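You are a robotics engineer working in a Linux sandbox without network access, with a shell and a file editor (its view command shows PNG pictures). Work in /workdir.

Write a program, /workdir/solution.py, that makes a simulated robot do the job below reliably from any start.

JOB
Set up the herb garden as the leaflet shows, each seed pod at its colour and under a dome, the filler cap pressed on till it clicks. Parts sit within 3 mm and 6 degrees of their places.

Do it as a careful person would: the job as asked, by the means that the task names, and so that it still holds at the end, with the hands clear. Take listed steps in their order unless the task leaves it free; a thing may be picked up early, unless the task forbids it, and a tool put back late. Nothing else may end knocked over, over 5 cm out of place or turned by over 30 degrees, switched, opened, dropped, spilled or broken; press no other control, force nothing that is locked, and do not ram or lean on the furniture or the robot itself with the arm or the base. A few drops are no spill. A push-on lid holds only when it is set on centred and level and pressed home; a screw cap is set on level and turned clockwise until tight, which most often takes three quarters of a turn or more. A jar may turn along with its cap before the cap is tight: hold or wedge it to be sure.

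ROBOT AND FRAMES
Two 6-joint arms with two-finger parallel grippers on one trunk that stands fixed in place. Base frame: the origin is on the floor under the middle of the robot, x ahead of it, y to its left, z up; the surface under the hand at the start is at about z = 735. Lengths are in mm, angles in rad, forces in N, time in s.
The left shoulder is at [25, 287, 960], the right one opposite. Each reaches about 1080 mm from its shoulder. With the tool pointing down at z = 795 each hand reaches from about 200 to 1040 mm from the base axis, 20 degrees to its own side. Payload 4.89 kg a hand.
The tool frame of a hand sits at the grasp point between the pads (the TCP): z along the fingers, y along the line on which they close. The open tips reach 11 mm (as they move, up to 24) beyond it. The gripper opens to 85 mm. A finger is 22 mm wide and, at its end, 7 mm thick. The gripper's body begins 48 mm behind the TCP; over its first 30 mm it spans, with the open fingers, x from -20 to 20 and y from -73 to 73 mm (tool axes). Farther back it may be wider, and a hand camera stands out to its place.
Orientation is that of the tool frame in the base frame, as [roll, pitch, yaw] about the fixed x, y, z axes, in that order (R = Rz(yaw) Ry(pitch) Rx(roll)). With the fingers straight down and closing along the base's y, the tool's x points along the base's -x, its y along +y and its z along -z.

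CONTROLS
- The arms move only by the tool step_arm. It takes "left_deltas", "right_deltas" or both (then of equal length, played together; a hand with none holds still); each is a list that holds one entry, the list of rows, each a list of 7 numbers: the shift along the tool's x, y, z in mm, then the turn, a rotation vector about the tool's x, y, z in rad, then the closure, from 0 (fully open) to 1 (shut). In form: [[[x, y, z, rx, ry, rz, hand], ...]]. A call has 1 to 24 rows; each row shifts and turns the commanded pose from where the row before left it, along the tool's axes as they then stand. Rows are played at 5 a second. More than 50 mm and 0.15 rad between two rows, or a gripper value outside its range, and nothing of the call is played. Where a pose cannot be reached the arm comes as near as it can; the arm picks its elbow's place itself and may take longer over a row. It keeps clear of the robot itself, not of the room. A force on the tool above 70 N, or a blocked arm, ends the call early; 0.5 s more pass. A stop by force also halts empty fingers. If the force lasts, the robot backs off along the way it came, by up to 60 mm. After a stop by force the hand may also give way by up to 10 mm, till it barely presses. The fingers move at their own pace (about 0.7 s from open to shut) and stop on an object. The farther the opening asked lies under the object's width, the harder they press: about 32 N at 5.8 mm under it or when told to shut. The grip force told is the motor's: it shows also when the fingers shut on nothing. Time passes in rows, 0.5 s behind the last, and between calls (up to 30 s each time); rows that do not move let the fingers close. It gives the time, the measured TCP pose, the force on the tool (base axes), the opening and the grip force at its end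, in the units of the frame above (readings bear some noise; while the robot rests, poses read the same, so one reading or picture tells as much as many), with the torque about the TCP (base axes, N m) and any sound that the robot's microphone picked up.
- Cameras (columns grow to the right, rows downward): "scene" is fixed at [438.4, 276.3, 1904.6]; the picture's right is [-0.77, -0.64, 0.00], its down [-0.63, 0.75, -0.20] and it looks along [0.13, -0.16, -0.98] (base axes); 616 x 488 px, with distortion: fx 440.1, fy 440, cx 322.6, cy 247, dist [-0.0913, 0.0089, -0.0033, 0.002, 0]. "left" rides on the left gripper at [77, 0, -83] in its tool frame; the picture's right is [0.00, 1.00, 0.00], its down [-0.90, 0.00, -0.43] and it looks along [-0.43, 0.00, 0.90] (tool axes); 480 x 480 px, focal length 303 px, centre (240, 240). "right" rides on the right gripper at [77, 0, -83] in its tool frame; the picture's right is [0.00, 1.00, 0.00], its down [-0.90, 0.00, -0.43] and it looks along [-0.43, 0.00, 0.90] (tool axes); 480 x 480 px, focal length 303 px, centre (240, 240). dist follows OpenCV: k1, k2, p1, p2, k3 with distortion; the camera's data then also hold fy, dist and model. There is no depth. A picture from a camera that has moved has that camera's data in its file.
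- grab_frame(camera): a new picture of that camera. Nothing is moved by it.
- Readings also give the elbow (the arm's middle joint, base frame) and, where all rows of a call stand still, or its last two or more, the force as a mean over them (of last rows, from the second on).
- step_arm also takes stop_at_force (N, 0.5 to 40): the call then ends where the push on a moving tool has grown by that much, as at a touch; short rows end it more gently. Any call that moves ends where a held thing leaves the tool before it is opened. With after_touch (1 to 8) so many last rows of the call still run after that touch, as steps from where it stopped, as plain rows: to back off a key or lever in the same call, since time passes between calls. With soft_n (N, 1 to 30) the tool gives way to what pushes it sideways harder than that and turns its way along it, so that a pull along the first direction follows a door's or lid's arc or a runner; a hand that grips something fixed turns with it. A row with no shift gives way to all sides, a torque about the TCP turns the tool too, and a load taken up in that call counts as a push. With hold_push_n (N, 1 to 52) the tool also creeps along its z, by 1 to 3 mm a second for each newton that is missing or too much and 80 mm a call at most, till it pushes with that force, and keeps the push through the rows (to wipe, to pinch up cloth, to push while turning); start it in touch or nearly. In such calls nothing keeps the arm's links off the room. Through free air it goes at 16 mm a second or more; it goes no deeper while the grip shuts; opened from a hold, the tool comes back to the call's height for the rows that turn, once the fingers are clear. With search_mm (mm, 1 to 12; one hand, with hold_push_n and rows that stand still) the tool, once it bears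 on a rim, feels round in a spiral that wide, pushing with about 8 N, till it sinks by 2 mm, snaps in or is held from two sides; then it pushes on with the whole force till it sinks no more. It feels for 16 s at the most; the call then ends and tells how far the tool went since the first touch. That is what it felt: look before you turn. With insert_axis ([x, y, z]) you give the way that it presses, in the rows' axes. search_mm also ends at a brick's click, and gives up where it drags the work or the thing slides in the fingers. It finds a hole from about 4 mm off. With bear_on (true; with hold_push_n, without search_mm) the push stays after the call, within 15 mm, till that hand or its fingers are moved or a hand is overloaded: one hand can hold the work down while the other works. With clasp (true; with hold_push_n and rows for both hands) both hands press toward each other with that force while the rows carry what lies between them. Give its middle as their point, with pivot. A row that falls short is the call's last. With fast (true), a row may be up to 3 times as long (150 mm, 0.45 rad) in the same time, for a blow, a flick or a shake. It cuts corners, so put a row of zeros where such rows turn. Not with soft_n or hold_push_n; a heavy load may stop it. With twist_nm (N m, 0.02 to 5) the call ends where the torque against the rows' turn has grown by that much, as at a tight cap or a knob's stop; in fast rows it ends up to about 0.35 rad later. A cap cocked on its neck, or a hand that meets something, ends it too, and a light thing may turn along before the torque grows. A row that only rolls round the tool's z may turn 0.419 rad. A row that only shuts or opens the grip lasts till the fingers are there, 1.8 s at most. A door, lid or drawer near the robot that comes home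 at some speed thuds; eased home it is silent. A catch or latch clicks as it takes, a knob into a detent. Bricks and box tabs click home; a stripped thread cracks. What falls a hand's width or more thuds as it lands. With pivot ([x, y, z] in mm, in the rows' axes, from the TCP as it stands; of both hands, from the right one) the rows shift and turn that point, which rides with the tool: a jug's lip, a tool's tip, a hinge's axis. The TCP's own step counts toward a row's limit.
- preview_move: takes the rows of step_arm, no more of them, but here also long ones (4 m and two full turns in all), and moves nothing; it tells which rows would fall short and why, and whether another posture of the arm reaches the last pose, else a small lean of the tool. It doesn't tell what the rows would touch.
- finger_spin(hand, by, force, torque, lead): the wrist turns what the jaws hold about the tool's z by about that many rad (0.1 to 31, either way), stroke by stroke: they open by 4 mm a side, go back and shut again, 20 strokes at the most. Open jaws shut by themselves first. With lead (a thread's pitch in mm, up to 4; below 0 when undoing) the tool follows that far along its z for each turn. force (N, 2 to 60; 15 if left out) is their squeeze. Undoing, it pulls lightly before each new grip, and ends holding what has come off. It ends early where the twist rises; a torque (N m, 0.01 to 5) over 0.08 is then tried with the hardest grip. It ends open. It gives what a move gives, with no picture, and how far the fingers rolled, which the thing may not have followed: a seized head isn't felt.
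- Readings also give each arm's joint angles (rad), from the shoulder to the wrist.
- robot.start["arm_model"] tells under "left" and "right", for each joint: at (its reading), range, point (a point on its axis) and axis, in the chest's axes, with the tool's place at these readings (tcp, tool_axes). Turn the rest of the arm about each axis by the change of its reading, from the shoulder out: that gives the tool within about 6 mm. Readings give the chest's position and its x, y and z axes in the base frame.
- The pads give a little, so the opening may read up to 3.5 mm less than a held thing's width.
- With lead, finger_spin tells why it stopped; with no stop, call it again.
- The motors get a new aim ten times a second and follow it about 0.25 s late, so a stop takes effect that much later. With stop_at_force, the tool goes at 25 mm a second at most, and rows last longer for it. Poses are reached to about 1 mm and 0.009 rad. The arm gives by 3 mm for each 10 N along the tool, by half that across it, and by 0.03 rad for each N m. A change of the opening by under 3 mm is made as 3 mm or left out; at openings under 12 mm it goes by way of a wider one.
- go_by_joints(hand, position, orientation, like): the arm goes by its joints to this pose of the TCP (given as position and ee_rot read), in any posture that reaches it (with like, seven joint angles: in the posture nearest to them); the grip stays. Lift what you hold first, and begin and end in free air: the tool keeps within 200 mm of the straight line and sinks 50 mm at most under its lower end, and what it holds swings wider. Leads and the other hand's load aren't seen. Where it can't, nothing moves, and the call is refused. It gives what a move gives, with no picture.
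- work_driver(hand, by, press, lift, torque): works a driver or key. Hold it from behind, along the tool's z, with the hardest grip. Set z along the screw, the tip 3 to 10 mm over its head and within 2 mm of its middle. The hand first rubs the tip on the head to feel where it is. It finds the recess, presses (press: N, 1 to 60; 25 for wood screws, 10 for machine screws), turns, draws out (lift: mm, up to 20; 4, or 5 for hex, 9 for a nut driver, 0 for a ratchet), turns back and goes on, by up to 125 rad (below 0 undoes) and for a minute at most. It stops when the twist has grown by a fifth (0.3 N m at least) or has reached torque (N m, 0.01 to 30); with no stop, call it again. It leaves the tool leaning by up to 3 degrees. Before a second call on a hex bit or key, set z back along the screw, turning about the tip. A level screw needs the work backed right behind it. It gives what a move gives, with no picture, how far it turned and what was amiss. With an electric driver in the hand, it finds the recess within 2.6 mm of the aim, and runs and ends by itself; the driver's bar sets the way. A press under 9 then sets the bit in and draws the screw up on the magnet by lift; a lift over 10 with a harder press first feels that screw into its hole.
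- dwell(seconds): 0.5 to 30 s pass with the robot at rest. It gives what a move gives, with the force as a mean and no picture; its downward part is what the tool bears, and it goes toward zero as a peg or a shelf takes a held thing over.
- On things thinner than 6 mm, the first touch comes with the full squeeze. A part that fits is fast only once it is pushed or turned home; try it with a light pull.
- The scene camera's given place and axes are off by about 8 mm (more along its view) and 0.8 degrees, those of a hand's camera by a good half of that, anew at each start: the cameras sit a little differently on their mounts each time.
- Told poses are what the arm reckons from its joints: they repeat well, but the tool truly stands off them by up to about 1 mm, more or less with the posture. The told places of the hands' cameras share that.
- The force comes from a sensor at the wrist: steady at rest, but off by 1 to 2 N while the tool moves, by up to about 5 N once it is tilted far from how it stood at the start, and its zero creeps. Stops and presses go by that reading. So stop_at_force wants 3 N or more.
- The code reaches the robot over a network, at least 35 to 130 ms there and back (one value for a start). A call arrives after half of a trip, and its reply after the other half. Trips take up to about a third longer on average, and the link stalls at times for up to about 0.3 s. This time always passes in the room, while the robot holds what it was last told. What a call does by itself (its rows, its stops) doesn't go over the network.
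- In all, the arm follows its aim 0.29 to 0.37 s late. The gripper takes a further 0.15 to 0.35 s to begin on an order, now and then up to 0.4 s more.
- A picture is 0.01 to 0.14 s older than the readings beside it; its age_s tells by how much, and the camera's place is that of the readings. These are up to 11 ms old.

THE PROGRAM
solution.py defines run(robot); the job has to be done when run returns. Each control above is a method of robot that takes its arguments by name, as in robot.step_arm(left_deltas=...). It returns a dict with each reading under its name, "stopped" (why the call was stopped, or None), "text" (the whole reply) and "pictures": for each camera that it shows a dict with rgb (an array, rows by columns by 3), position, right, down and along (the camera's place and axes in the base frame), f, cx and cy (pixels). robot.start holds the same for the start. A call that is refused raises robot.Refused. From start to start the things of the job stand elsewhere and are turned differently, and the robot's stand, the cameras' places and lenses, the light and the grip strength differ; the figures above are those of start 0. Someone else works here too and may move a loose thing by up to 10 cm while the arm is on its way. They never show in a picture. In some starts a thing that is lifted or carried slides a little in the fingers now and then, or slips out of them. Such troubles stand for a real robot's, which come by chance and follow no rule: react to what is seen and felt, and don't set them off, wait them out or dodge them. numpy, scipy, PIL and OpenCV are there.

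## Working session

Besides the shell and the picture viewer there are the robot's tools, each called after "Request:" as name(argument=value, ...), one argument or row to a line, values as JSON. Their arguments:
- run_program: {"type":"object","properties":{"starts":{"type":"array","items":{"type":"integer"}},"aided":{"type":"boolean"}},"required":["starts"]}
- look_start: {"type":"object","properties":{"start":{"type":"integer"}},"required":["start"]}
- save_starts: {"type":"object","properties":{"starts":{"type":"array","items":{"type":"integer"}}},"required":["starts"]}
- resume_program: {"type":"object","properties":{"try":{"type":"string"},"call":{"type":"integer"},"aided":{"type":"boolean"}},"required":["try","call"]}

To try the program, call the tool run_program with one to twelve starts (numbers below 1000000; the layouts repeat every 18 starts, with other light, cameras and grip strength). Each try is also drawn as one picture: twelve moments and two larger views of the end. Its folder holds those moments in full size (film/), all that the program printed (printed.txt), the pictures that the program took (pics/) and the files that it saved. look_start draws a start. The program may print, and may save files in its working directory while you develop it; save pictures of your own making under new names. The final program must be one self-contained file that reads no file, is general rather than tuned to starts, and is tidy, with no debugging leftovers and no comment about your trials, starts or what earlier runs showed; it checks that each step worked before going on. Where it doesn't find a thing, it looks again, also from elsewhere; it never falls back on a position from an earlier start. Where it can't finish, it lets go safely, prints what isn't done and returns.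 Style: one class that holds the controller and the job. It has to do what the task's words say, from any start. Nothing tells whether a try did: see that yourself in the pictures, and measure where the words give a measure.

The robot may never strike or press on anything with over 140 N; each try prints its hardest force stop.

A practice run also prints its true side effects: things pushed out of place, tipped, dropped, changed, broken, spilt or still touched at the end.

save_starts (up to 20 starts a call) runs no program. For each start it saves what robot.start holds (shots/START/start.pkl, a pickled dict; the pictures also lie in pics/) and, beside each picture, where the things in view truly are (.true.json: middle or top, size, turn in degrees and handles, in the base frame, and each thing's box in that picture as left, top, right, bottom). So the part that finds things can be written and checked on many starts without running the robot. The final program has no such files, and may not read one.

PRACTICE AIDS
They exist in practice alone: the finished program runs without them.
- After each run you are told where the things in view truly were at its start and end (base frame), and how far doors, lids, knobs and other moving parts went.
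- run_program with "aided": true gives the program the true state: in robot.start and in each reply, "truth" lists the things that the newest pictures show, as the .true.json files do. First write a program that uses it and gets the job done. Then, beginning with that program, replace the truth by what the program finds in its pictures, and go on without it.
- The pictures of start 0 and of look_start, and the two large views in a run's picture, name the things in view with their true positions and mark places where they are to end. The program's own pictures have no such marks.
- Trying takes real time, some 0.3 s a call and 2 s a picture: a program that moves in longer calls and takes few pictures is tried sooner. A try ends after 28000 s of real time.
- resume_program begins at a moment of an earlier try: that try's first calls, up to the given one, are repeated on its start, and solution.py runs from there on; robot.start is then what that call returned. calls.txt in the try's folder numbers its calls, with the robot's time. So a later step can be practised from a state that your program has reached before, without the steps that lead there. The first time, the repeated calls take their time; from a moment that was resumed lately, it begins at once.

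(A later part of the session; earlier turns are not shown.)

```bash
cd /workdir/dev && sed -n 1130,1420p ../solution.py
```

```text
                    for rests in ([frame()], kind.lying) if (first < last).all() else ():
                        yield search(kind, rests, first, last, thing.pose[2, 3] + level, views, 4) if rests else []

    def adopt(self, kind, findings, least, views):
        """Takes the best findings with at least this score for the missing things of a kind."""
        for found in sorted(findings, key=lambda found: -found.score):
            if found.score > least and self.missing(kind) and not self.impossible(kind, **vars(found)):
                thing = self.missing(kind)[0]
                thing.pose = found.pose
                if found.score > kind.proof + 0.1:
                    thing.last_seen = middle_of(thing)
                if kind is POD:
                    thing.hue = unit(tint(apply(found.pose, POD_TOP), views, self.opaque()))

    def find(self, kind, centre, radius, views):
        """Looks in the views for the missing things of a kind."""
        findings = []
        for poses in self.candidates(kind, centre, radius, views) if self.missing(kind) else ():
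            findings += self.judge(kind, poses, views)
            self.adopt(kind, findings, kind.proof + 0.05, views)
            if not self.missing(kind):
                break
        self.adopt(kind, findings, kind.proof, views)

    def review(self, thing, views):
        """Follows a thing that has been nudged a little, and gives up a part that the views do not bear out."""
        kind, others, near = thing.kind, self.opaque(thing), np.arange(-12, 12.1, 0.8)
        turned = [nudged(thing.pose, np.r_[0, 0, 0, angle * UP], middle_of(thing)) for angle in np.radians(range(-3, 4))]
        pose = fit(kind, likeliest(kind, turned, grid(near, near, [0]), views), views, others, SLIDING, (2, 1.5))
        before, now = (self.evidence(kind, guess, views, others) for guess in (thing.pose, pose))
        if now > max(before + 0.08, kind.proof):
            thing.pose = pose
        elif kind.grasps and 0 != before < 0.6 * kind.proof:
            self.lose(thing)

    def look_for(self, thing, attempt):
        """Looks for a thing where it was last seen, and then all over the table, from other sides at each attempt."""
        angles = np.array(ALL_SIDES) + (20 * (attempt % 3 - 1), 0)
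        places = [(thing.last_seen, 130), *((np.array([620, y, self.table]), 280) for y in (0, 350, -350))]
        for centre, radius in [places[0], *sorted(places[1:], key=lambda place: norm(place[0] - thing.last_seen))]:
            target = np.array([*centre[:2], self.table + 30])
            views = self.look_at('left' if centre[1] > 0 else 'right', target, angles, 230 + 0.7 * radius)
            for other in self.located(*self.garden()):
                if norm(middle_of(other)[:2] - centre[:2]) < radius + 100 * other.kind.large:
                    self.review(other, views)
            for kind in dict.fromkeys(other.kind for other in self.missing()):
                self.find(kind, centre, radius, views)
            if thing.pose is not None:
                return
        raise Mishap(f'the {thing.kind.name} is nowhere to be seen')

    def survey(self):
        """Pictures both trays and the tank, calibrates the cameras on them, and finds what they show."""
        views, centres, points = [], {}, []
        for hand in HANDS:
            self.move(hand, raised(self.aim[hand], self.table + 415 - self.aim[hand][2, 3]))
        for hand, side in HANDS.items():
            self.take_turn(hand)
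            own = []
            for x in (740, 420):
                self.travel(hand, tool_down((x, 250 * side, self.table + 415)))
                own.append(self.snap(hand))
            centres[hand] = darkest_patch(own, (330, 320 * side - 230), (950, 320 * side + 230), self.table)
            own += self.look_at(hand, centres[hand] + 15 * UP, ALL_SIDES, 370)
            self.mount[hand], seen = calibrate(own)
            for view in own:
                view.pose = view.told @ self.mount[hand]
            views += own
            points.append(seen)
        self.take_stock(views, centres, np.vstack(points))

    def take_stock(self, views, centres, points):
        """Finds the leaflet, the trays, the tank and the parts in the survey's views."""
        above = points[:, 2] - self.table
        self.leaflet = upright_board(points[(above > 85) & (above < 330) & (norm(points[:, :2], axis=1) < 1350)], self.table)
        for hand, tray in self.trays.items():
            tray.last_seen = centres[hand]
            self.find(tray.kind, centres[hand], 70, views)
        self.tank.last_seen = sum(centres.values()) / 2
        self.find(TANK, self.tank.last_seen, 150, views)
        for kind, hand in STOCK:
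            tray, large = self.trays[hand].pose, kind.size[0] > 200
            centre = centres[hand] if tray is None else apply(tray, (0, 91 * large, 0))
            for thing in self.missing(kind):
                thing.last_seen = centre
            self.find(kind, centre, 70 if large else 240, views)

    # ------------------------------------------------------------ checking the garden

    def assembly(self, things):
        """Those of these things that are not clear, as one shape in the tank's frame."""
        return shape([as_piece(thing.kind.seated, inv(self.tank.pose) @ thing.pose)
                      for thing in things if not thing.kind.clear], period=360)

    def side_view(self, holder):
        """A picture by the free hand, with its camera shifted so that it shows the garden where the other knows it."""
        view, tank = self.snap(OTHER[holder]), self.tank.pose
        view.fingers = np.vstack([view.fingers, placed(hand_shape(round(self.width(holder))).solids, self.aim[holder])])
        seen = fit(self.assembly(self.garden()), tank, [view], self.opaque(*self.garden()), ANY_WAY[:, :3] / 4)
        view.pose = tank @ inv(seen) @ view.pose
        return view

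    def register(self, views, reach, unchecked=()):
        """Moves the garden to where the views show its checked parts, up to reach mm away; tells whether they do."""
        garden, tank = self.garden(), self.tank.pose
        checked = [thing for thing in garden if thing not in unchecked]
        whole, others, starts = self.assembly(checked), self.opaque(*checked), [tank]
        if reach > 20:
            starts += search(whole, [frame()], tank[:2, 3] - reach, tank[:2, 3] + reach, self.table, views, 2)
        elif reach:
            near = np.linspace(-reach, reach, 29)
            starts.append(likeliest(whole, [tank @ turn('z', yaw) for yaw in range(-6, 7)], grid(near, near, [0]), views))
        pose, score, count = best_fit(whole, starts, views, others, UPRIGHT if reach else UPRIGHT / (8, 8, 30, 300))
        for thing in garden if score > SEATED_PROOF and count > 25 else ():
            thing.pose = pose @ inv(tank) @ thing.pose
        return score > SEATED_PROOF or count < 250

    def in_place(self, step, pose):
        """Whether a part in this pose sits as the step wants it."""
        kind, off = step.kind, inv(self.seat(step)) @ pose
        top = kind.middle + UP * kind.size / 2
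        yaw = (yaw_of(off) + 45) % kind.period - 45 if kind.period else 0
        return (norm(apply(off, top) - top) < kind.leeway and abs(yaw) < 6 and tilt_of(pose) < kind.slant
                and (apply(off, kind.points) - kind.points)[:, 2].max() < kind.rise)

    def sits(self, step, views):
        """Measures a seated part again; tells whether it is in its place, as far as the views show it."""
        kind, seat, others = step.kind.seated, self.seat(step), self.opaque(step.part)
        starts = [seat, *(frame((*way, 0)) @ seat for way in 2.2 * CIRCLE[::9])]
        bare = kind.large and len(views) > 1 and not any(other.base is step and other.part for other in self.steps)
        how = (ANY_WAY, (4, 3, 2, 1.5)) if bare else (SLIDING / 5, (2, 2, 1.5))
        pose, score, count = best_fit(kind, starts, views, others, *how)
        fine = score > (0.8 if kind.black else 1) * SEATED_PROOF and self.in_place(step, pose)
        if kind is POD:
            fine &= tint(apply(pose, POD_TOP), views, others) @ step.hue > 0.22
        if fine and count > 60 and len(views) > 1:
            pose = raised(pose, seat[2, 3] - pose[2, 3])
            # What goes onto a small part follows its play only half way, so that the offsets do not add up.
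            step.part.pose = pose if kind.large else frame((pose - seat)[:3, 3] / 2) @ seat
        return fine or count < 20 + 10 * len(views)

    def inspect(self, hand, angles, steps):
        """Measures the garden from these sides; gives those of the steps whose parts are not in their places."""
        centre = apply(self.tank.pose, (0, 10, 60 + 45 * (self.loose(POST) == [])))
        views = self.look_at(hand, centre, angles, 270)
        if not self.register(views, 18, [step.part for step in steps if step.kind.large]):
            self.register(views, 130)
            raise Mishap('the tank is not where it was')
        for step in self.steps:
            if step.kind is POD and step.base.base.part and len(self.loose(POD)) == len(HOLES):
                strip = STRIP + (step.base.offset[0, 3], 0, 0)
                step.hue = unit(tint(apply(step.base.base.part.pose, strip), views, self.opaque()))
        return [step for step in self.steps if step.part and not self.sits(step, views) and step in steps]

    # ------------------------------------------------------------ planning

    def room(self, *without, also=()):
        """Everything that a hand has to keep clear of, as solids and as points on edges."""
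        furniture = np.vstack([BEAM, self.leaflet])
        solids, points = [furniture, placed(TABLE_TOP, frame(UP * self.table))], [np.zeros((0, 3))]
        for thing in (*self.located(*without), *also):
            wobbly = thing in self.loose(POST) and tilt_of(thing.pose) < 20
            solids.append(placed(grown(thing.kind.solids, 3 * wobbly), thing.pose))
            points.append(apply(thing.pose, thing.kind.points))
        return Record(solids=np.vstack(solids), points=np.vstack(points), furniture=furniture)

    def way_out(self, thing, *without):
        """The least step aside after which a thing can be lifted past the others, or None if it is covered."""
        own, points = placed(thing.kind.solids, thing.pose), apply(thing.pose, thing.kind.points)
        others = [other for other in self.located(thing, *without) if other in self.loose()]
        solids = np.vstack([NOTHING, *(placed(other.kind.solids, other.pose) for other in others)])
        edges = np.vstack([points[:0], *(apply(other.pose, other.kind.points) for other in others)])
        edges = edges[((edges > points.min(0) - 15) & (edges < points.max(0) + 15))[:, :2].all(1)]
        everything = self.room(thing, *without).solids

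        def overlap(shift):
            return -min(distances(solids, points + shift, 0).min(), distances(own, edges - shift, 0).min(initial=0))

        for step in [np.zeros(3)] + [np.r_[size * way, 3] for size in (6, 12) for way in CIRCLE[::3]]:
            if step.any() and distances(everything, points + step, 0).min() < 0:
                continue
            if all(overlap(step + lift * UP) <= (0 if step.any() else 1.5) for lift in range(4, 80, 4)):
                return step
        return None

    def plan(self, thing, start, goal, *without):
        """The roomiest way to carry a thing from start to goal in one grasp; its cost is infinite if there is none."""
        kind, best, known = thing.kind, Record(cost=np.inf), {}
        aside = self.way_out(thing, *without) if start is thing.pose else np.zeros(3)
        if aside is None:
            return best
        rooms = [self.room(thing, *without, also=[Record(kind=kind, pose=pose)]) for pose in (start, goal)]
        tops = [apply(pose, kind.points)[:, 2].max() for pose in (start, goal)]

        def stop(hand, tool, width, end):
            """At one end of the way: the cost, how far to open, and the shift that takes the open fingers clear."""
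            key = (hand, width, end, np.round(tool + 1e-4, 2).astype(np.float32).tobytes())
            if key not in known:
                away = unit(UP - tool[2, 1] * tool[:3, 1]) * max(tops[end] - tool[2, 3] + 55, 60)
                missed = any(norm((pose - tool)[:2, 3]) < 60 and norm((pose - tool)[:3, :3]) < 0.4
                             for pose in self.out_of_reach[hand])
                cost, opening = strain(hand, tool) + 200 * missed, None
                if cost < np.inf:
                    crowds = {width + slack: crowding(hand, tool, width + slack, rooms[end]) for slack in (5, 9, 16)}
                    opening = min(crowds, key=crowds.get)
                    free = crowds[width + 5] < np.inf and all(
                        crowding(hand, frame(share * away) @ tool, opening, rooms[end]) < np.inf
                        for share in (0.15, 0.35, 0.6, 1))
                    cost += crowds[opening] if free else np.inf
                known[key] = Record(cost=cost, opening=opening, away=away)
            return known[key]

        goals = np.array([goal @ turn('z', yaw) for yaw in range(0, 360, kind.period or 15)])
        nearer = min(HANDS, key=lambda hand: norm(self.trays[hand].last_seen - start[:3, 3]))
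        options = [(grasp.cost + 25 * (hand != nearer), hand, grasp) for hand in HANDS for grasp in kind.grasps]
        if self.held and start is self.held.thing.pose:
            options = [(0, self.held.hand, Record(pose=inv(thing.in_hand), width=self.held.grasp.width))]
        bounds = [cost + strain(hand, start @ grasp.pose) + leaning(min(goals @ grasp.pose, key=lambda tool: tool[2, 2]))
                  for cost, hand, grasp in options]
        for index in np.argsort(bounds):
            cost, hand, grasp = options[index]
            if bounds[index] + 3 >= best.cost:
                break
            pick = stop(hand, start @ grasp.pose, grasp.width, 0)
            for end in goals if cost + pick.cost < best.cost else ():
                place = stop(hand, end @ grasp.pose, grasp.width, 1)
                if cost + pick.cost + place.cost < best.cost:
                    best = Record(cost=cost + pick.cost + place.cost, thing=thing, hand=hand, grasp=grasp,
                                  pick=pick, place=place, aside=aside, goal=end, step=None)
        return best

    def free_spots(self, thing):
        """For each way in which a thing can rest, the best place on the table to put it down for a while."""
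        kind, room = thing.kind, self.room(thing)
        behind = self.leaflet[:, :2] + np.outer((-1, 1), self.leaflet[:, 3] * self.leaflet[:, [7, 10]]).reshape(-1, 2)
        hull = ConvexHull(np.vstack([room.points[::5, :2], behind]))
        spots = grid(np.arange(330, 900, 20), np.arange(-600, 600, 20), [self.table])
        solids = room.solids[room.solids[:, 2] > self.table]
        for rest in kind.lying + [frame()] * (kind is not POST):
            for yaw in range(0, 360 if tilt_of(rest) > 1 else kind.period or 1, 45):
                pose = turn('z', yaw) @ rest
                corners = apply(pose, kind.middle + kind.size * grid((-0.5, 0.5), (-0.5, 0.5), (-0.5, -0.2, 0.2, 0.5)))
                points = (spots[:, None] + corners).reshape(-1, 3)
                on_table = (points[:, :2] @ hull.equations[:, :2].T + hull.equations[:, 2]).max(1) < 0
                space = (distances(solids, points, 70) * on_table).reshape(len(spots), -1).min(1)
                best = np.argmax(space - 0.05 * norm(spots - thing.pose[:3, 3], axis=1))
                if space[best] > 12:
                    yield frame(spots[best]) @ pose

    def plan_parking(self, thing, *without):
        """The best move of a thing to a free spot, with the cost of its move from there to its seat added."""
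        seat = self.seat(next(step for step in self.steps if step.kind is thing.kind and not step.part))
        best = Record(cost=np.inf)
        for spot in self.free_spots(thing):
            move = self.plan(thing, thing.pose, spot, *without)
            if move.cost + EXTRA_MOVE < best.cost:
                move.cost += EXTRA_MOVE + min(self.plan(thing, spot, seat, *without).cost, LAST_RESORT)
                best = min(best, move, key=cost_of)
        return best

    def parts_for(self, step):
        """The loose parts that would do for a step: for a seed pod, the one with the colour of its strip."""
        parts = [thing for thing in self.loose(step.kind) if thing.pose is not None]
        if step.kind is POD and parts:
            waiting = [other for other in self.steps if other.kind is POD and not other.part]
            likeness = np.array([[other.hue @ pod.hue for pod in parts] for other in waiting])
            parts = [parts[pod] for row, pod in zip(*linear_sum_assignment(-likeness)) if waiting[row] is step]
        return parts

    def next_move(self, step):
        """A move that does the step, or else one that prepares it: to get a better grasp or to make room."""
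        seat, best = self.seat(step), Record(cost=np.inf)
        parts = sorted(self.parts_for(step), key=lambda thing: tilt_of(thing.pose))
        if self.held:
            thing = self.held.thing
            if thing in parts and thing.misses < 2:
                best = self.plan(thing, thing.pose, seat)
                best.step = step
            return best if best.cost < np.inf else self.plan_parking(thing)
        for thing in parts:
            if best.cost > ROOMY / 2:
                best = min(best, self.plan(thing, thing.pose, seat), key=cost_of)
        best.step = step
        for thing in parts if best.cost > ROOMY else ():
            best = min(best, self.plan_parking(thing), key=cost_of)
            for other in self.located(thing):
                if other in self.loose() and distances(placed(other.kind.solids, other.pose),
                                                       apply(thing.pose, thing.kind.points), 80).min() < 80:
                    eased = self.plan(thing, thing.pose, seat, other).cost
                    if min(eased, best.cost) > LAST_RESORT:
                        eased = self.plan_parking(thing, other).cost
```

```bash
cd /workdir/dev && sed -n 1420,1690p ../solution.py
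```

```text
                        eased = self.plan_parking(thing, other).cost
                    if eased + EXTRA_MOVE < best.cost:
                        move = self.plan_parking(other)
                        move.cost += eased - EXTRA_MOVE
                        best = min(best, move, key=cost_of)
        return best

    # ------------------------------------------------------------ handling

    def confirm(self, thing, view):
        """Updates where a thing is from a close view; tells whether it is still about where it was."""
        kind, others, near = thing.kind, self.opaque(thing), np.arange(-8, 8.1, 0.8)
        pose = fit(kind, likeliest(kind, [thing.pose], grid(near, near, [0]), [view], 0.008), [view], others, SLIDING,
                   (3, 2, 1.5))
        there = match(kind, pose, [view], others)[0] > 0.75 * kind.proof
        if there:
            thing.pose = pose
        return there

    def check_hold(self, thing, views):
        """Updates how a held thing sits in the hand, if it looks different; gives how far it has moved."""
        looks, others, tool = thing.kind if len(views) > 1 else thing.looks, self.opaque(thing), views[0].tool
        before = tool @ thing.in_hand
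        now = slid(looks, before, views, others)
        score = match(looks, now, views, others)[0]
        gain = score - match(looks, before, views, others)[0]
        moved = norm(apply(now, looks.points) - apply(before, looks.points), axis=1).max()
        refined = looks is thing.kind and gain > 0 and moved < 3 * len(views)
        changed = refined or gain > np.clip(0.4 * score, 0.12, 0.2) / len(views) and moved > 1.5
        thing.pose = now if changed else before
        thing.in_hand = inv(tool) @ thing.pose
        return moved * changed

    def let_go(self, hand, stop):
        """Opens the fingers as far as there is room and takes them clear."""
        self.held = None
        self.set_fingers(hand, stop.opening)
        self.move(hand, frame(stop.away) @ self.aim[hand], stride=15)

    def holds_as_planned(self, move, tool):
        """Whether the fingers, sent to this tool pose, have the thing as the grasp wants it, by feel and by sight."""
        hand, thing, kind = move.hand, move.thing, move.thing.kind
        if not self.gripping(hand) or self.width(hand) > move.grasp.width + 2.5:
            return False
        view, others = self.snap(hand), self.opaque(thing)
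        thing.in_hand = frame(apply(inv(view.tool), tool[:3, 3]) * (1, 0, 1)) @ inv(move.grasp.pose)
        # Unless the view shows much of a large part, the grasp places it better, and only later changes count.
        well_seen = kind.large and match(kind, view.tool @ thing.in_hand, [view], others)[1] > 55
        thing.looks = kind if well_seen else as_seen(kind, view.tool @ thing.in_hand, view, others)
        moved = self.check_hold(thing, [view])
        score, count = match(thing.looks, thing.pose, [view], others)
        return moved < 8 and (count < 25 or score > 0.9 * kind.proof)

    def pick_up(self, move):
        hand, thing, grasp = move.hand, move.thing, move.grasp
        name, planned = thing.kind.name, thing.pose
        self.take_turn(hand)
        self.opening[hand] = move.pick.opening
        self.travel(hand, frame(move.pick.away) @ thing.pose @ grasp.pose)
        if not self.confirm(thing, self.snap(hand)) or spacing(planned, thing.pose) > 4:
            self.lose(thing)
            raise Mishap(f'the {name} is not where it was')
        tool = thing.pose @ grasp.pose
        arrived = self.move(hand, frame(0.8 * move.pick.away) @ tool, tool, stride=5, stop_at_force=5)
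        if arrived:
            self.set_fingers(hand, grasp.width - thing.kind.squeeze)
        if not (arrived and self.holds_as_planned(move, tool)):
            self.let_go(hand, move.pick)
            self.lose(thing)
            raise Mishap(f'the fingers did not get hold of the {name}')
        self.held, thing.misses, move.origin = move, 0, frame(move.aside) @ self.aim[hand]
        self.move(hand, move.origin, raised(move.origin, 30), stride=10)

    def put_back(self, move):
        """Sets the held thing down where it was picked up."""
        self.take_turn(move.hand)
        self.travel(move.hand, raised(move.origin, 45))
        if self.lower(move.hand, move.origin[2, 3]) == np.inf:
            raise Mishap(f'the {move.thing.kind.name} could not be put back')
        self.let_go(move.hand, move.pick)
        self.lose(move.thing)

    def lower(self, hand, level, entry=0, spiral=0):
        """Lowers a held thing by touch; gives how far above a level the tool stopped, infinite if it met nothing.

        A part that has to go entry mm into its seat is pushed on for as long as that helps.
        If it stays on the rim, it is moved round in a spiral that many mm wide.
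        """
        short, searched = np.inf, False
        for force in (4, 8, 8, 8, 8, 8, 8):
            start = self.aim[hand]
            if self.move(hand, raised(start, level - 16 - start[2, 3]), stride=2.5, stop_at_force=force):
                return np.inf
            gained, short = short - (self.aim[hand][2, 3] - level), self.aim[hand][2, 3] - level
            if short < 2.5 or not entry or gained < 1.5 and (searched or short < entry / 2):
                break
            if gained < 1.5:
                self.play(hand, np.zeros((3, 6)), hold_push_n=10, search_mm=spiral, insert_axis=(-start[2, :3]).tolist())
                self.aim[hand], self.inspected = self.measured(hand), None
                short, searched = np.inf, True
        return short

    def watch(self, holder, target):
        """Brings the free hand's camera to where it sees a target from the side; tells whether there is room."""
        tool = side_viewpoint(holder, self.aim[holder], target, self.table + 255, self.room())
        if tool is not None:
            self.opening[OTHER[holder]] = WIDE_OPEN
            self.travel(OTHER[holder], tool)
        return tool is not None

    def set_down(self, move):
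        """Brings the held thing to its seat or to a free spot, aiming by the camera and lowering by touch."""
        hand, thing, step = move.hand, move.thing, move.step
        name, entry, goal = thing.kind.name, thing.kind.entry if step else 4, move.goal
        spin = inv(self.seat(step)) @ goal if step else None
        self.take_turn(hand)
        self.travel(hand, raised(goal @ inv(thing.in_hand), entry + 16))
        watched = step and thing.kind is POST and self.watch(hand, thing.pose[:3, 3])
        for _ in range(3):
            views = [self.snap(hand), *([self.side_view(hand)] if watched else [])]
            if self.check_hold(thing, views) > 12:
                return
            if step and not self.register(views[:1], 0):
                raise Mishap('the tank is not where it was')
            goal = self.seat(step) @ spin if step else goal
            tool = goal @ inv(thing.pose) @ self.aim[hand]
            aimed = norm((goal - thing.pose)[:2, 3]) < 0.7
            self.move(hand, raised(tool, entry + 7), stride=10)
            if aimed or not step:
                break
        self.heard, level = '', tool[2, 3] + CAP_STROKE * (thing.kind is CAP)
        if self.lower(hand, level, entry if step else 0, thing.kind.spiral) > (thing.kind.drop if step else 8):
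            thing.misses += 1
            self.move(hand, raised(tool, entry + 20), stride=5)
            raise Mishap(f'the {name} did not go down into its place')
        if step and thing.kind is HOOD:
            self.square_up(hand, step.base)
        self.let_go(hand, move.place)
        thing.pose, thing.misses = goal, 0
        if step:
            self.finish(hand, step, thing)
            if not self.sits(step, [self.snap(hand)]):
                self.inspected = None
        else:
            self.lose(thing)

    def square_up(self, hand, post):
        """Turns the held hood square to the tank; the post under it has some play in its socket."""
        angle = np.radians(yaw_of(inv(self.held.thing.pose) @ self.tank.pose))
        self.move(hand, nudged(self.aim[hand], np.r_[0, 0, 0, angle * UP], self.held.thing.pose[:3, 3]))
        post.part.pose = self.seat(post)

    def finish(self, hand, step, thing):
        """Counts a step as done with this part; the cap has to click first."""
        thing.pose = self.seat(step)
        if thing.kind is CAP and 'snap' not in self.heard:
            self.press_home(hand, thing)
            if 'snap' not in self.heard:
                thing.misses += 1
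                self.lose(thing)
                raise Mishap('the filler cap did not click')
        step.part = thing

    def press_home(self, hand, cap):
        """Presses the cap with the shut fingertips, a little harder each time, till it clicks."""
        tool = min((tool_down(apply(cap.pose, UP * (CAP.size[2] + CAP_STROKE + tip_reach(0))), yaw) for yaw in ALL_ROUND),
                   key=lambda tool: strain(hand, tool))
        self.take_turn(hand)
        self.set_fingers(hand, 0)
        self.travel(hand, raised(tool, 25))
        for depth in np.arange(0, 32, 2.5):
            if 'snap' in self.heard or self.force(hand)[2] > 55 or not self.move(hand, raised(tool, -depth), stride=3):
                break
        self.move(hand, raised(tool, 55), stride=10)
        self.set_fingers(hand, WIDE_OPEN)

    # ------------------------------------------------------------ the job

    def check_work(self, hand):
        """Inspects the garden; a part that is amiss counts as loose again, unless it is fast or under others."""
        latest = [step.kind for step in self.steps if step.part][-1:]
        uppermost = [step for step in self.steps if step.kind in (*latest, DOME) and step.kind is not CAP]
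        doubtful = self.inspect(hand, THREE_SIDES, uppermost)
        amiss = doubtful and self.inspect(hand, np.add(ALL_SIDES, (15, 0)), doubtful)
        for step in amiss:
            self.lose(step.part)
            step.part.misses, step.part = 2, None
        if amiss:
            raise Mishap(f'the {amiss[0].kind.name} does not sit right')

    def advance(self, step):
        """Does the next thing that a step needs."""
        if self.tank.last_seen is None:
            return self.survey()
        if not self.held:
            for thing in self.missing():
                needed = thing.kind is TANK or thing.kind is step.kind and (step.kind is POD or not self.parts_for(step))
                if needed or thing.sought_at is not step.kind:
                    thing.sought_at = step.kind
                    return self.look_for(thing, step.tries)
            for thing in self.parts_for(step):
                if thing.misses < 2 and self.in_place(step, thing.pose):
                    self.inspected = None
                    return self.finish('left', step, thing)
        move = self.next_move(step)
        hand = move.hand if move.cost < np.inf else 'left'
        if self.inspected != (hand, step.kind):
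            self.check_work(hand)
            self.inspected = (hand, step.kind)
        elif move.cost == np.inf:
            if self.held:
                self.put_back(self.held)
            for thing in self.parts_for(step):
                self.lose(thing)
            raise Mishap(f'there is no way to bring the {step.kind.name} to its place')
        else:
            if not self.held:
                self.pick_up(move)
            self.set_down(move)

    def work(self):
        """Takes the steps in their order, then checks the last; gives what stopped the work, if anything did."""
        while True:
            step = next((step for step in self.steps if not step.part), None)
            counted = step or self.steps[-1]
            counted.tries += 1
            try:
                if not step:
                    return self.check_work('right')
                self.advance(step)
            except Mishap as mishap:
                if counted.tries > PATIENCE:
                    return mishap
                if self.held:
                    self.inspected = None
            if counted.tries > 2 * PATIENCE:
                return Mishap(f'the {counted.kind.name} took too many tries')

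    def withdraw(self):
        """Puts back whatever is still held, or else sets it down where it is, and takes both hands away."""
        with suppress(Mishap):
            if self.held:
                self.put_back(self.held)
        with suppress(Mishap):
            if self.held:
                hand, tool = self.held.hand, self.aim[self.held.hand]
                self.move(hand, raised(tool, self.table - tool[2, 3]), stride=5, stop_at_force=4)
                self.let_go(hand, Record(opening=self.held.pick.opening, away=120 * UP))
        for hand in HANDS:
            with suppress(Mishap):
                self.stand_aside(hand)

    def run(self):
        trouble = self.work()
        self.withdraw()
        if trouble:
            print(f'Stopped: {trouble}. Not done:', ', '.join(step.kind.name for step in self.steps if not step.part))
        else:
            print('The herb garden is set up.')


def run(robot):
    Gardener(robot).run()
```

Request:
run_program(
  starts=[49,50,51,52,53,54,55,56,57,58],
)

```text
start 49: the program ran to its end; ended at 881 s after 433 calls; force stops 0; side effects: none; picture: runs/023_start49/film.png
truly, at the start (base frame, mm): herb garden tank middle [589.0, 36.0, 773.0], turned -92.0 degrees; water pump middle [527.0, 377.0, 761.0], turned -36.0 degrees; planting deck middle [718.0, 335.0, 751.0], turned -91.0 degrees; net pot middle [604.0, 443.0, 765.0], turned -91.0 degrees; basil seed pod middle [570.0, -324.0, 769.0], turned -87.0 degrees; sprouting dome middle [500.0, -168.0, 757.0], turned -87.0 degrees; net pot middle [602.0, 390.0, 765.0], turned -91.0 degrees; chives seed pod middle [562.0, -166.0, 769.0], turned -87.0 degrees; sprouting dome middle [467.0, -223.0, 757.0], turned -87.0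 degrees; net pot middle [601.0, 337.0, 765.0], turned -91.0 degrees; dill seed pod middle [567.0, -271.0, 769.0], turned -87.0 degrees; sprouting dome middle [505.0, -274.0, 757.0], turned -87.0 degrees; net pot middle [600.0, 285.0, 765.0], turned -91.0 degrees; mint seed pod middle [572.0, -377.0, 769.0], turned -87.0 degrees; sprouting dome middle [472.0, -328.0, 757.0], turned -87.0 degrees; net pot middle [599.0, 232.0, 765.0], turned -91.0 degrees
truly, at the end (base frame, mm): herb garden tank middle [589.0, 36.0, 773.0], turned -92.0 degrees; planting deck middle [576.0, 36.0, 817.0], turned -92.0 degrees; net pot middle [567.0, 132.0, 797.0], turned 176.0 degrees; basil seed pod middle [567.0, 132.0, 805.0], turned -28.0 degrees; sprouting dome middle [566.0, 83.0, 829.0], turned -27.0 degrees; net pot middle [566.0, 83.0, 797.0], turned 145.0 degrees; chives seed pod middle [565.0, 83.0, 805.0], turned -22.0 degrees; sprouting dome middle [567.0, 131.0, 829.0], turned -18.0 degrees; net pot middle [563.0, -13.0, 797.0], turned -135.0 degrees; dill seed pod middle [564.0, 34.0, 805.0], turned -40.0 degrees; sprouting dome middle [564.0, 35.0, 829.0], turned -45.0 degrees; net pot middle [564.0, 35.0, 797.0], turned -45.0 degrees; mint seed pod middle [562.0, -13.0, 805.0], turned -28.0 degrees; sprouting dome middle [561.0, -61.0, 829.0], turned -13.0 degrees; net pot middle [562.0, -61.0, 797.0], turned -170.0 degrees; chilli seed pod middle [561.0, -61.0, 805.0], turned -32.0 degrees
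The herb garden is set up.

start 50: the program ran to its end; ended at 597 s after 193 calls; force stops 0; side effects: none; picture: runs/023_start50/film.png
truly, at the start (base frame, mm): herb garden tank middle [461.0, 91.0, 773.0], turned -94.0 degrees; water pump middle [367.0, 429.0, 761.0], turned -116.0 degrees; planting deck middle [558.0, 389.0, 751.0], turned -94.0 degrees; net pot middle [449.0, 503.0, 765.0], turned -94.0 degrees; basil seed pod middle [415.0, -286.0, 769.0], turned -90.0 degrees; sprouting dome middle [353.0, -127.0, 757.0], turned -90.0 degrees; net pot middle [445.0, 450.0, 765.0], turned -94.0 degrees; chives seed pod middle [446.0, -123.0, 769.0], turned -83.0 degrees; sprouting dome middle [317.0, -180.0, 757.0], turned -90.0 degrees; net pot middle [441.0, 397.0, 765.0], turned -94.0 degrees; dill seed pod middle [415.0, -233.0, 769.0], turned -90.0 degrees; sprouting dome middle [353.0, -233.0, 757.0], turned -90.0 degrees; net pot middle [437.0, 345.0, 765.0], turned -94.0 degrees; mint seed pod middle [414.0, -338.0, 769.0], turned -90.0 degrees; sprouting dome middle [317.0, -285.0, 757.0], turned -90.0 degrees; net pot middle [433.0, 292.0, 765.0], turned -94.0 degrees
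truly, at the end (base frame, mm): herb garden tank middle [461.0, 91.0, 773.0], turned -94.0 degrees; water pump middle [480.0, 89.0, 766.0], turned -96.0 degrees; planting deck middle [558.0, 389.0, 751.0], turned -94.0 degrees; net pot middle [449.0, 503.0, 765.0], turned -94.0 degrees; basil seed pod middle [415.0, -286.0, 769.0], turned -90.0 degrees; net pot middle [445.0, 450.0, 765.0], turned -94.0 degrees; net pot middle [441.0, 397.0, 765.0], turned -94.0 degrees; dill seed pod middle [415.0, -233.0, 769.0], turned -90.0 degrees; sprouting dome middle [353.0, -233.0, 757.0], turned -90.0 degrees; mint seed pod middle [414.0, -338.0, 769.0], turned -90.0 degrees; sprouting dome middle [317.0, -285.0, 757.0], turned -90.0 degrees; chilli seed pod middle [415.0, -180.0, 769.0], turned -90.0 degrees; sprouting dome middle [352.0, -338.0, 757.0], turned -90.0 degrees; lamp post middle [-145.0, 162.0, 53.0], turned 116.0 degrees; grow lamp hood middle [534.0, -233.0, 753.0], turned -90.0 degrees
Stopped: the fingers did not get hold of the pump. Not done: pump, deck, filler cap, net pot, net pot, net pot, net pot, net pot, seed pod, seed pod, seed pod, seed pod, seed pod, dome, dome, dome, dome, dome, lamp post, lamp hood

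start 51: the program ran to its end; ended at 967 s after 470 calls; force stops 0; side effects: none; picture: runs/023_start51/film.png
truly, at the start (base frame, mm): herb garden tank middle [435.0, -63.0, 773.0], turned -81.0 degrees; water pump middle [303.0, 237.0, 761.0], turned -77.0 degrees; planting deck middle [536.0, 263.0, 751.0], turned -89.0 degrees; net pot middle [369.0, 380.0, 765.0], turned -168.0 degrees; basil seed pod middle [413.0, -418.0, 769.0], turned -91.0 degrees; sprouting dome middle [353.0, -259.0, 757.0], turned -91.0 degrees; net pot middle [419.0, 314.0, 765.0], turned -89.0 degrees; chives seed pod middle [415.0, -260.0, 769.0], turned -91.0 degrees; sprouting dome middle [317.0, -311.0, 757.0], turned -91.0 degrees; net pot middle [357.0, 243.0, 765.0], turned 4.0 degrees; dill seed pod middle [414.0, -366.0, 769.0], turned -91.0 degrees; sprouting dome middle [352.0, -365.0, 757.0], turned -91.0 degrees; net pot middle [420.0, 208.0, 765.0], turned -89.0 degrees; mint seed pod middle [413.0, -471.0, 769.0], turned -91.0 degrees; sprouting dome middle [315.0, -417.0, 757.0], turned -91.0 degrees; net pot middle [421.0, 155.0, 765.0], turned -89.0 degrees
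truly, at the end (base frame, mm): herb garden tank middle [435.0, -63.0, 773.0], turned -81.0 degrees; planting deck middle [422.0, -66.0, 817.0], turned -81.0 degrees; net pot middle [411.0, -68.0, 797.0], turned 170.0 degrees; basil seed pod middle [394.0, 27.0, 805.0], turned -7.0 degrees; sprouting dome middle [417.0, -116.0, 829.0], turned -21.0 degrees; net pot middle [402.0, -21.0, 797.0], turned -140.0 degrees; chives seed pod middle [403.0, -20.0, 805.0], turned -22.0 degrees; sprouting dome middle [395.0, 27.0, 829.0], turned 9.0 degrees; net pot middle [418.0, -116.0, 797.0], turned -61.0 degrees; dill seed pod middle [411.0, -69.0, 805.0], turned -38.0 degrees; sprouting dome middle [425.0, -164.0, 829.0], turned -6.0 degrees; net pot middle [394.0, 27.0, 797.0], turned -102.0 degrees; mint seed pod middle [417.0, -116.0, 805.0], turned 23.0 degrees; sprouting dome middle [411.0, -67.0, 829.0], turned -52.0 degrees; net pot middle [425.0, -163.0, 797.0], turned -138.0 degrees; chilli seed pod middle [426.0, -163.0, 805.0], turned -23.0 degrees
The herb garden is set up.

start 52: the program ran to its end; ended at 931 s after 450 calls; force stops 0; side effects: none; picture: runs/023_start52/film.png
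truly, at the start (base frame, mm): herb garden tank middle [415.0, 91.0, 773.0], turned 101.0 degrees; water pump middle [383.0, 414.0, 761.0], turned 13.0 degrees; planting deck middle [554.0, 425.0, 751.0], turned -82.0 degrees; net pot middle [424.0, 513.0, 765.0], turned -82.0 degrees; basil seed pod middle [428.0, -277.0, 769.0], turned -90.0 degrees; sprouting dome middle [365.0, -119.0, 757.0], turned -90.0 degrees; net pot middle [322.0, 414.0, 765.0], turned 138.0 degrees; chives seed pod middle [427.0, -119.0, 769.0], turned -90.0 degrees; sprouting dome middle [330.0, -172.0, 757.0], turned -90.0 degrees; net pot middle [362.0, 503.0, 765.0], turned 134.0 degrees; dill seed pod middle [428.0, -224.0, 769.0], turned -90.0 degrees; sprouting dome middle [366.0, -225.0, 757.0], turned -90.0 degrees; net pot middle [446.0, 356.0, 765.0], turned -82.0 degrees; mint seed pod middle [460.0, -319.0, 769.0], turned -36.0 degrees; sprouting dome middle [330.0, -278.0, 757.0], turned -90.0 degrees; net pot middle [453.0, 304.0, 765.0], turned -82.0 degrees
truly, at the end (base frame, mm): herb garden tank middle [415.0, 91.0, 773.0], turned 101.0 degrees; planting deck middle [429.0, 94.0, 817.0], turned 101.0 degrees; net pot middle [450.0, 48.0, 797.0], turned -160.0 degrees; basil seed pod middle [458.0, 1.0, 805.0], turned -21.0 degrees; sprouting dome middle [450.0, 48.0, 829.0], turned -35.0 degrees; net pot middle [423.0, 190.0, 797.0], turned 4.0 degrees; chives seed pod middle [449.0, 47.0, 805.0], turned -63.0 degrees; sprouting dome middle [458.0, 1.0, 829.0], turned -20.0 degrees; net pot middle [441.0, 96.0, 797.0], turned 101.0 degrees; dill seed pod middle [442.0, 96.0, 805.0], turned -34.0 degrees; sprouting dome middle [431.0, 143.0, 829.0], turned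 -4.0 degrees; net pot middle [458.0, 1.0, 797.0], turned 153.0 degrees; mint seed pod middle [432.0, 143.0, 805.0], turned 33.0 degrees; sprouting dome middle [423.0, 190.0, 829.0], turned -21.0 degrees; net pot middle [432.0, 143.0, 797.0], turned 166.0 degrees; chilli seed pod middle [423.0, 191.0, 805.0], turned -35.0 degrees
The herb garden is set up.

start 53: the program ran to its end; ended at 1144 s after 549 calls; force stops 0; side effects: none; picture: runs/023_start53/film.png
truly, at the start (base frame, mm): herb garden tank middle [715.0, 25.0, 773.0], turned -88.0 degrees; water pump middle [546.0, 406.0, 761.0], turned 77.0 degrees; planting deck middle [774.0, 366.0, 751.0], turned -90.0 degrees; net pot middle [656.0, 471.0, 765.0], turned -90.0 degrees; basil seed pod middle [633.0, -324.0, 769.0], turned 102.0 degrees; sprouting dome middle [607.0, -167.0, 757.0], turned -90.0 degrees; net pot middle [657.0, 418.0, 765.0], turned -90.0 degrees; chives seed pod middle [669.0, -167.0, 769.0], turned -90.0 degrees; sprouting dome middle [571.0, -219.0, 757.0], turned -90.0 degrees; net pot middle [657.0, 365.0, 765.0], turned -90.0 degrees; dill seed pod middle [669.0, -272.0, 769.0], turned -90.0 degrees; sprouting dome middle [607.0, -272.0, 757.0], turned -90.0 degrees; net pot middle [657.0, 313.0, 765.0], turned -90.0 degrees; mint seed pod middle [758.0, -424.0, 765.0], turned 81.0 degrees; sprouting dome middle [571.0, -325.0, 757.0], turned -90.0 degrees; net pot middle [563.0, 254.0, 765.0], turned -74.0 degrees
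truly, at the end (base frame, mm): herb garden tank middle [715.0, 25.0, 773.0], turned -88.0 degrees; planting deck middle [701.0, 24.0, 817.0], turned -89.0 degrees; net pot middle [690.0, 24.0, 797.0], turned -159.0 degrees; basil seed pod middle [687.0, 121.0, 805.0], turned 163.0 degrees; sprouting dome middle [690.0, 24.0, 829.0], turned -81.0 degrees; net pot middle [689.0, 71.0, 797.0], turned 152.0 degrees; chives seed pod middle [689.0, 72.0, 805.0], turned -28.0 degrees; sprouting dome middle [691.0, -25.0, 829.0], turned -14.0 degrees; net pot middle [691.0, -24.0, 797.0], turned 153.0 degrees; dill seed pod middle [690.0, 25.0, 805.0], turned -44.0 degrees; sprouting dome middle [687.0, 119.0, 829.0], turned -17.0 degrees; net pot middle [687.0, 120.0, 797.0], turned -163.0 degrees; mint seed pod middle [691.0, -25.0, 805.0], turned 159.0 degrees; sprouting dome middle [692.0, -71.0, 829.0], turned 0.0 degrees; net pot middle [692.0, -71.0, 797.0], turned -145.0 degrees; chilli seed pod middle [692.0, -72.0, 805.0], turned -28.0 degrees
The herb garden is set up.

start 54: the program ran to its end; ended at 971 s after 493 calls; force stops 0; side effects: none; picture: runs/023_start54/film.png
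truly, at the start (base frame, mm): herb garden tank middle [660.0, 19.0, 773.0], turned -10.0 degrees; water pump middle [623.0, 420.0, 761.0], turned 112.0 degrees; planting deck middle [787.0, 361.0, 751.0], turned -84.0 degrees; net pot middle [660.0, 455.0, 765.0], turned -84.0 degrees; basil seed pod middle [663.0, -324.0, 769.0], turned -92.0 degrees; sprouting dome middle [608.0, -163.0, 757.0], turned -92.0 degrees; net pot middle [665.0, 402.0, 765.0], turned -84.0 degrees; chives seed pod middle [670.0, -166.0, 769.0], turned -92.0 degrees; sprouting dome middle [570.0, -214.0, 757.0], turned -92.0 degrees; net pot middle [671.0, 350.0, 765.0], turned -84.0 degrees; dill seed pod middle [665.0, -271.0, 769.0], turned -92.0 degrees; sprouting dome middle [603.0, -269.0, 757.0], turned -92.0 degrees; net pot middle [676.0, 297.0, 765.0], turned -84.0 degrees; mint seed pod middle [661.0, -377.0, 769.0], turned -92.0 degrees; sprouting dome middle [565.0, -320.0, 757.0], turned -92.0 degrees; net pot middle [681.0, 245.0, 765.0], turned -84.0 degrees
truly, at the end (base frame, mm): herb garden tank middle [660.0, 19.0, 773.0], turned -10.0 degrees; planting deck middle [659.0, 6.0, 817.0], turned -10.0 degrees; net pot middle [562.0, 9.0, 797.0], turned -113.0 degrees; basil seed pod middle [563.0, 9.0, 805.0], turned -70.0 degrees; sprouting dome middle [703.0, -14.0, 829.0], turned -100.0 degrees; net pot middle [658.0, -6.0, 797.0], turned 146.0 degrees; chives seed pod middle [610.0, 2.0, 805.0], turned -72.0 degrees; sprouting dome middle [563.0, 9.0, 829.0], turned -87.0 degrees; net pot middle [704.0, -14.0, 797.0], turned -93.0 degrees; dill seed pod middle [657.0, -6.0, 805.0], turned -57.0 degrees; sprouting dome middle [609.0, 1.0, 829.0], turned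 -71.0 degrees; net pot middle [609.0, 1.0, 797.0], turned -49.0 degrees; mint seed pod middle [704.0, -14.0, 805.0], turned -73.0 degrees; sprouting dome middle [657.0, -6.0, 829.0], turned -63.0 degrees; net pot middle [752.0, -23.0, 797.0], turned -96.0 degrees; chilli seed pod middle [752.0, -22.0, 805.0], turned -73.0 degrees
The herb garden is set up.

start 55: the program ran to its end; ended at 870 s after 430 calls; force stops 0; side effects: none; picture: runs/023_start55/film.png
truly, at the start (base frame, mm): herb garden tank middle [699.0, -8.0, 773.0], turned 173.0 degrees; water pump middle [638.0, 356.0, 761.0], turned -4.0 degrees; planting deck middle [849.0, 304.0, 751.0], turned -91.0 degrees; net pot middle [735.0, 412.0, 765.0], turned -91.0 degrees; basil seed pod middle [722.0, -385.0, 769.0], turned -88.0 degrees; sprouting dome middle [654.0, -230.0, 757.0], turned -88.0 degrees; net pot middle [734.0, 360.0, 765.0], turned -91.0 degrees; chives seed pod middle [716.0, -227.0, 769.0], turned -88.0 degrees; sprouting dome middle [620.0, -284.0, 757.0], turned -88.0 degrees; net pot middle [732.0, 307.0, 765.0], turned -91.0 degrees; dill seed pod middle [720.0, -333.0, 769.0], turned -88.0 degrees; sprouting dome middle [658.0, -335.0, 757.0], turned -88.0 degrees; net pot middle [618.0, 410.0, 765.0], turned 89.0 degrees; mint seed pod middle [724.0, -438.0, 769.0], turned -88.0 degrees; sprouting dome middle [624.0, -389.0, 757.0], turned -88.0 degrees; net pot middle [730.0, 201.0, 765.0], turned -91.0 degrees
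truly, at the end (base frame, mm): herb garden tank middle [698.0, -8.0, 773.0], turned 173.0 degrees; planting deck middle [700.0, 4.0, 817.0], turned 173.0 degrees; net pot middle [702.0, 16.0, 797.0], turned 142.0 degrees; basil seed pod middle [797.0, 3.0, 805.0], turned -51.0 degrees; sprouting dome middle [797.0, 4.0, 829.0], turned -95.0 degrees; net pot middle [749.0, 11.0, 797.0], turned -152.0 degrees; chives seed pod middle [751.0, 10.0, 805.0], turned -58.0 degrees; sprouting dome middle [606.0, 27.0, 829.0], turned -82.0 degrees; net pot middle [654.0, 23.0, 797.0], turned -128.0 degrees; dill seed pod middle [702.0, 16.0, 805.0], turned -44.0 degrees; sprouting dome middle [749.0, 11.0, 829.0], turned -79.0 degrees; net pot middle [606.0, 28.0, 797.0], turned 65.0 degrees; mint seed pod middle [654.0, 23.0, 805.0], turned -66.0 degrees; sprouting dome middle [654.0, 23.0, 829.0], turned -64.0 degrees; net pot middle [797.0, 4.0, 797.0], turned -99.0 degrees; chilli seed pod middle [606.0, 27.0, 805.0], turned -64.0 degrees
The herb garden is set up.

start 56: the program ran to its end; ended at 933 s after 432 calls; force stops 0; side effects: none; picture: runs/023_start56/film.png
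truly, at the start (base frame, mm): herb garden tank middle [781.0, 80.0, 773.0], turned -89.0 degrees; water pump middle [644.0, 387.0, 761.0], turned -16.0 degrees; planting deck middle [833.0, 377.0, 751.0], turned -91.0 degrees; net pot middle [718.0, 485.0, 765.0], turned -91.0 degrees; basil seed pod middle [709.0, -288.0, 769.0], turned -93.0 degrees; sprouting dome middle [654.0, -127.0, 757.0], turned -93.0 degrees; net pot middle [717.0, 432.0, 765.0], turned -91.0 degrees; chives seed pod middle [716.0, -130.0, 769.0], turned -93.0 degrees; sprouting dome middle [616.0, -178.0, 757.0], turned -93.0 degrees; net pot middle [716.0, 379.0, 765.0], turned -91.0 degrees; dill seed pod middle [712.0, -235.0, 769.0], turned -93.0 degrees; sprouting dome middle [650.0, -232.0, 757.0], turned -93.0 degrees; net pot middle [715.0, 327.0, 765.0], turned -91.0 degrees; mint seed pod middle [707.0, -341.0, 769.0], turned -93.0 degrees; sprouting dome middle [611.0, -283.0, 757.0], turned -93.0 degrees; net pot middle [713.0, 274.0, 765.0], turned -91.0 degrees
truly, at the end (base frame, mm): herb garden tank middle [781.0, 80.0, 773.0], turned -89.0 degrees; planting deck middle [767.0, 79.0, 817.0], turned -89.0 degrees; net pot middle [757.0, -17.0, 797.0], turned -105.0 degrees; basil seed pod middle [753.0, 174.0, 805.0], turned -10.0 degrees; sprouting dome middle [756.0, 78.0, 829.0], turned -77.0 degrees; net pot middle [756.0, 30.0, 797.0], turned 94.0 degrees; chives seed pod middle [755.0, 126.0, 805.0], turned -29.0 degrees; sprouting dome middle [756.0, 30.0, 829.0], turned -16.0 degrees; net pot middle [756.0, 78.0, 797.0], turned 180.0 degrees; dill seed pod middle [756.0, 79.0, 805.0], turned -47.0 degrees; sprouting dome middle [757.0, -18.0, 829.0],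 turned -16.0 degrees; net pot middle [755.0, 126.0, 797.0], turned 150.0 degrees; mint seed pod middle [757.0, 30.0, 805.0], turned -29.0 degrees; sprouting dome middle [752.0, 172.0, 829.0], turned -40.0 degrees; net pot middle [752.0, 173.0, 797.0], turned -142.0 degrees; chilli seed pod middle [758.0, -17.0, 805.0], turned -31.0 degrees
The herb garden is set up.

start 57: the program ran to its end; ended at 1155 s after 531 calls; force stops 0; side effects: none; picture: runs/023_start57/film.png
truly, at the start (base frame, mm): herb garden tank middle [433.0, -10.0, 773.0], turned -82.0 degrees; water pump middle [297.0, 339.0, 761.0], turned -70.0 degrees; planting deck middle [527.0, 306.0, 751.0], turned -92.0 degrees; net pot middle [360.0, 439.0, 759.0], turned -126.0 degrees; basil seed pod middle [396.0, -366.0, 769.0], turned -150.0 degrees; sprouting dome middle [372.0, -206.0, 757.0], turned -92.0 degrees; net pot middle [412.0, 363.0, 765.0], turned -92.0 degrees; chives seed pod middle [434.0, -208.0, 769.0], turned -92.0 degrees; sprouting dome middle [334.0, -257.0, 757.0], turned -92.0 degrees; net pot middle [410.0, 311.0, 765.0], turned -92.0 degrees; dill seed pod middle [430.0, -314.0, 769.0], turned -92.0 degrees; sprouting dome middle [368.0, -311.0, 757.0], turned -92.0 degrees; net pot middle [408.0, 258.0, 765.0], turned -92.0 degrees; mint seed pod middle [426.0, -419.0, 769.0], turned -92.0 degrees; sprouting dome middle [330.0, -363.0, 757.0], turned -92.0 degrees; net pot middle [405.0, 205.0, 765.0], turned -92.0 degrees
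truly, at the end (base frame, mm): herb garden tank middle [433.0, -10.0, 773.0], turned -81.0 degrees; planting deck middle [419.0, -13.0, 817.0], turned -81.0 degrees; net pot middle [422.0, -110.0, 797.0], turned 84.0 degrees; basil seed pod middle [392.0, 82.0, 805.0], turned -81.0 degrees; sprouting dome middle [407.0, -15.0, 829.0], turned -69.0 degrees; net pot middle [393.0, 80.0, 797.0], turned -175.0 degrees; chives seed pod middle [400.0, 33.0, 805.0], turned -23.0 degrees; sprouting dome middle [415.0, -64.0, 829.0], turned -23.0 degrees; net pot middle [407.0, -15.0, 797.0], turned -162.0 degrees; dill seed pod middle [408.0, -15.0, 805.0], turned -40.0 degrees; sprouting dome middle [401.0, 33.0, 829.0], turned -7.0 degrees; net pot middle [401.0, 33.0, 797.0], turned 165.0 degrees; mint seed pod middle [415.0, -62.0, 805.0], turned -8.0 degrees; sprouting dome middle [422.0, -111.0, 829.0], turned -22.0 degrees; net pot middle [415.0, -63.0, 797.0], turned -143.0 degrees; chilli seed pod middle [421.0, -110.0, 805.0], turned -24.0 degrees
The herb garden is set up.

start 58: the program ran to its end; ended at 1074 s after 496 calls; force stops 0; side effects: none; picture: runs/023_start58/film.png
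truly, at the start (base frame, mm): herb garden tank middle [617.0, 36.0, 773.0], turned -90.0 degrees; water pump middle [463.0, 373.0, 761.0], turned 6.0 degrees; planting deck middle [691.0, 366.0, 751.0], turned -88.0 degrees; net pot middle [571.0, 469.0, 765.0], turned -88.0 degrees; basil seed pod middle [571.0, -328.0, 769.0], turned -88.0 degrees; sprouting dome middle [503.0, -172.0, 757.0], turned -88.0 degrees; net pot middle [525.0, 453.0, 755.0], turned -16.0 degrees; chives seed pod middle [595.0, -174.0, 769.0], turned -164.0 degrees; sprouting dome middle [469.0, -226.0, 757.0], turned -88.0 degrees; net pot middle [573.0, 362.0, 765.0], turned -89.0 degrees; dill seed pod middle [569.0, -275.0, 769.0], turned -88.0 degrees; sprouting dome middle [507.0, -278.0, 757.0], turned -88.0 degrees; net pot middle [575.0, 310.0, 765.0], turned -88.0 degrees; mint seed pod middle [574.0, -381.0, 769.0], turned -88.0 degrees; sprouting dome middle [474.0, -332.0, 757.0], turned -88.0 degrees; net pot middle [577.0, 258.0, 765.0], turned -88.0 degrees
truly, at the end (base frame, mm): herb garden tank middle [617.0, 36.0, 773.0], turned -90.0 degrees; planting deck middle [604.0, 36.0, 817.0], turned -89.0 degrees; net pot middle [592.0, -12.0, 797.0], turned -165.0 degrees; basil seed pod middle [592.0, 131.0, 805.0], turned -20.0 degrees; sprouting dome middle [593.0, -61.0, 829.0], turned -27.0 degrees; net pot middle [593.0, -60.0, 797.0], turned 123.0 degrees; chives seed pod middle [590.0, 84.0, 805.0], turned -118.0 degrees; sprouting dome middle [591.0, 84.0, 829.0], turned -86.0 degrees; net pot middle [591.0, 84.0, 797.0], turned -168.0 degrees; dill seed pod middle [591.0, 35.0, 805.0], turned -43.0 degrees; sprouting dome middle [592.0, -12.0, 829.0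], turned -13.0 degrees; net pot middle [592.0, 35.0, 797.0], turned -56.0 degrees; mint seed pod middle [591.0, -12.0, 805.0], turned -27.0 degrees; sprouting dome middle [590.0, 131.0, 829.0], turned -2.0 degrees; net pot middle [590.0, 131.0, 797.0], turned -163.0 degrees; chilli seed pod middle [592.0, -60.0, 805.0], turned -143.0 degrees
The herb garden is set up.
```

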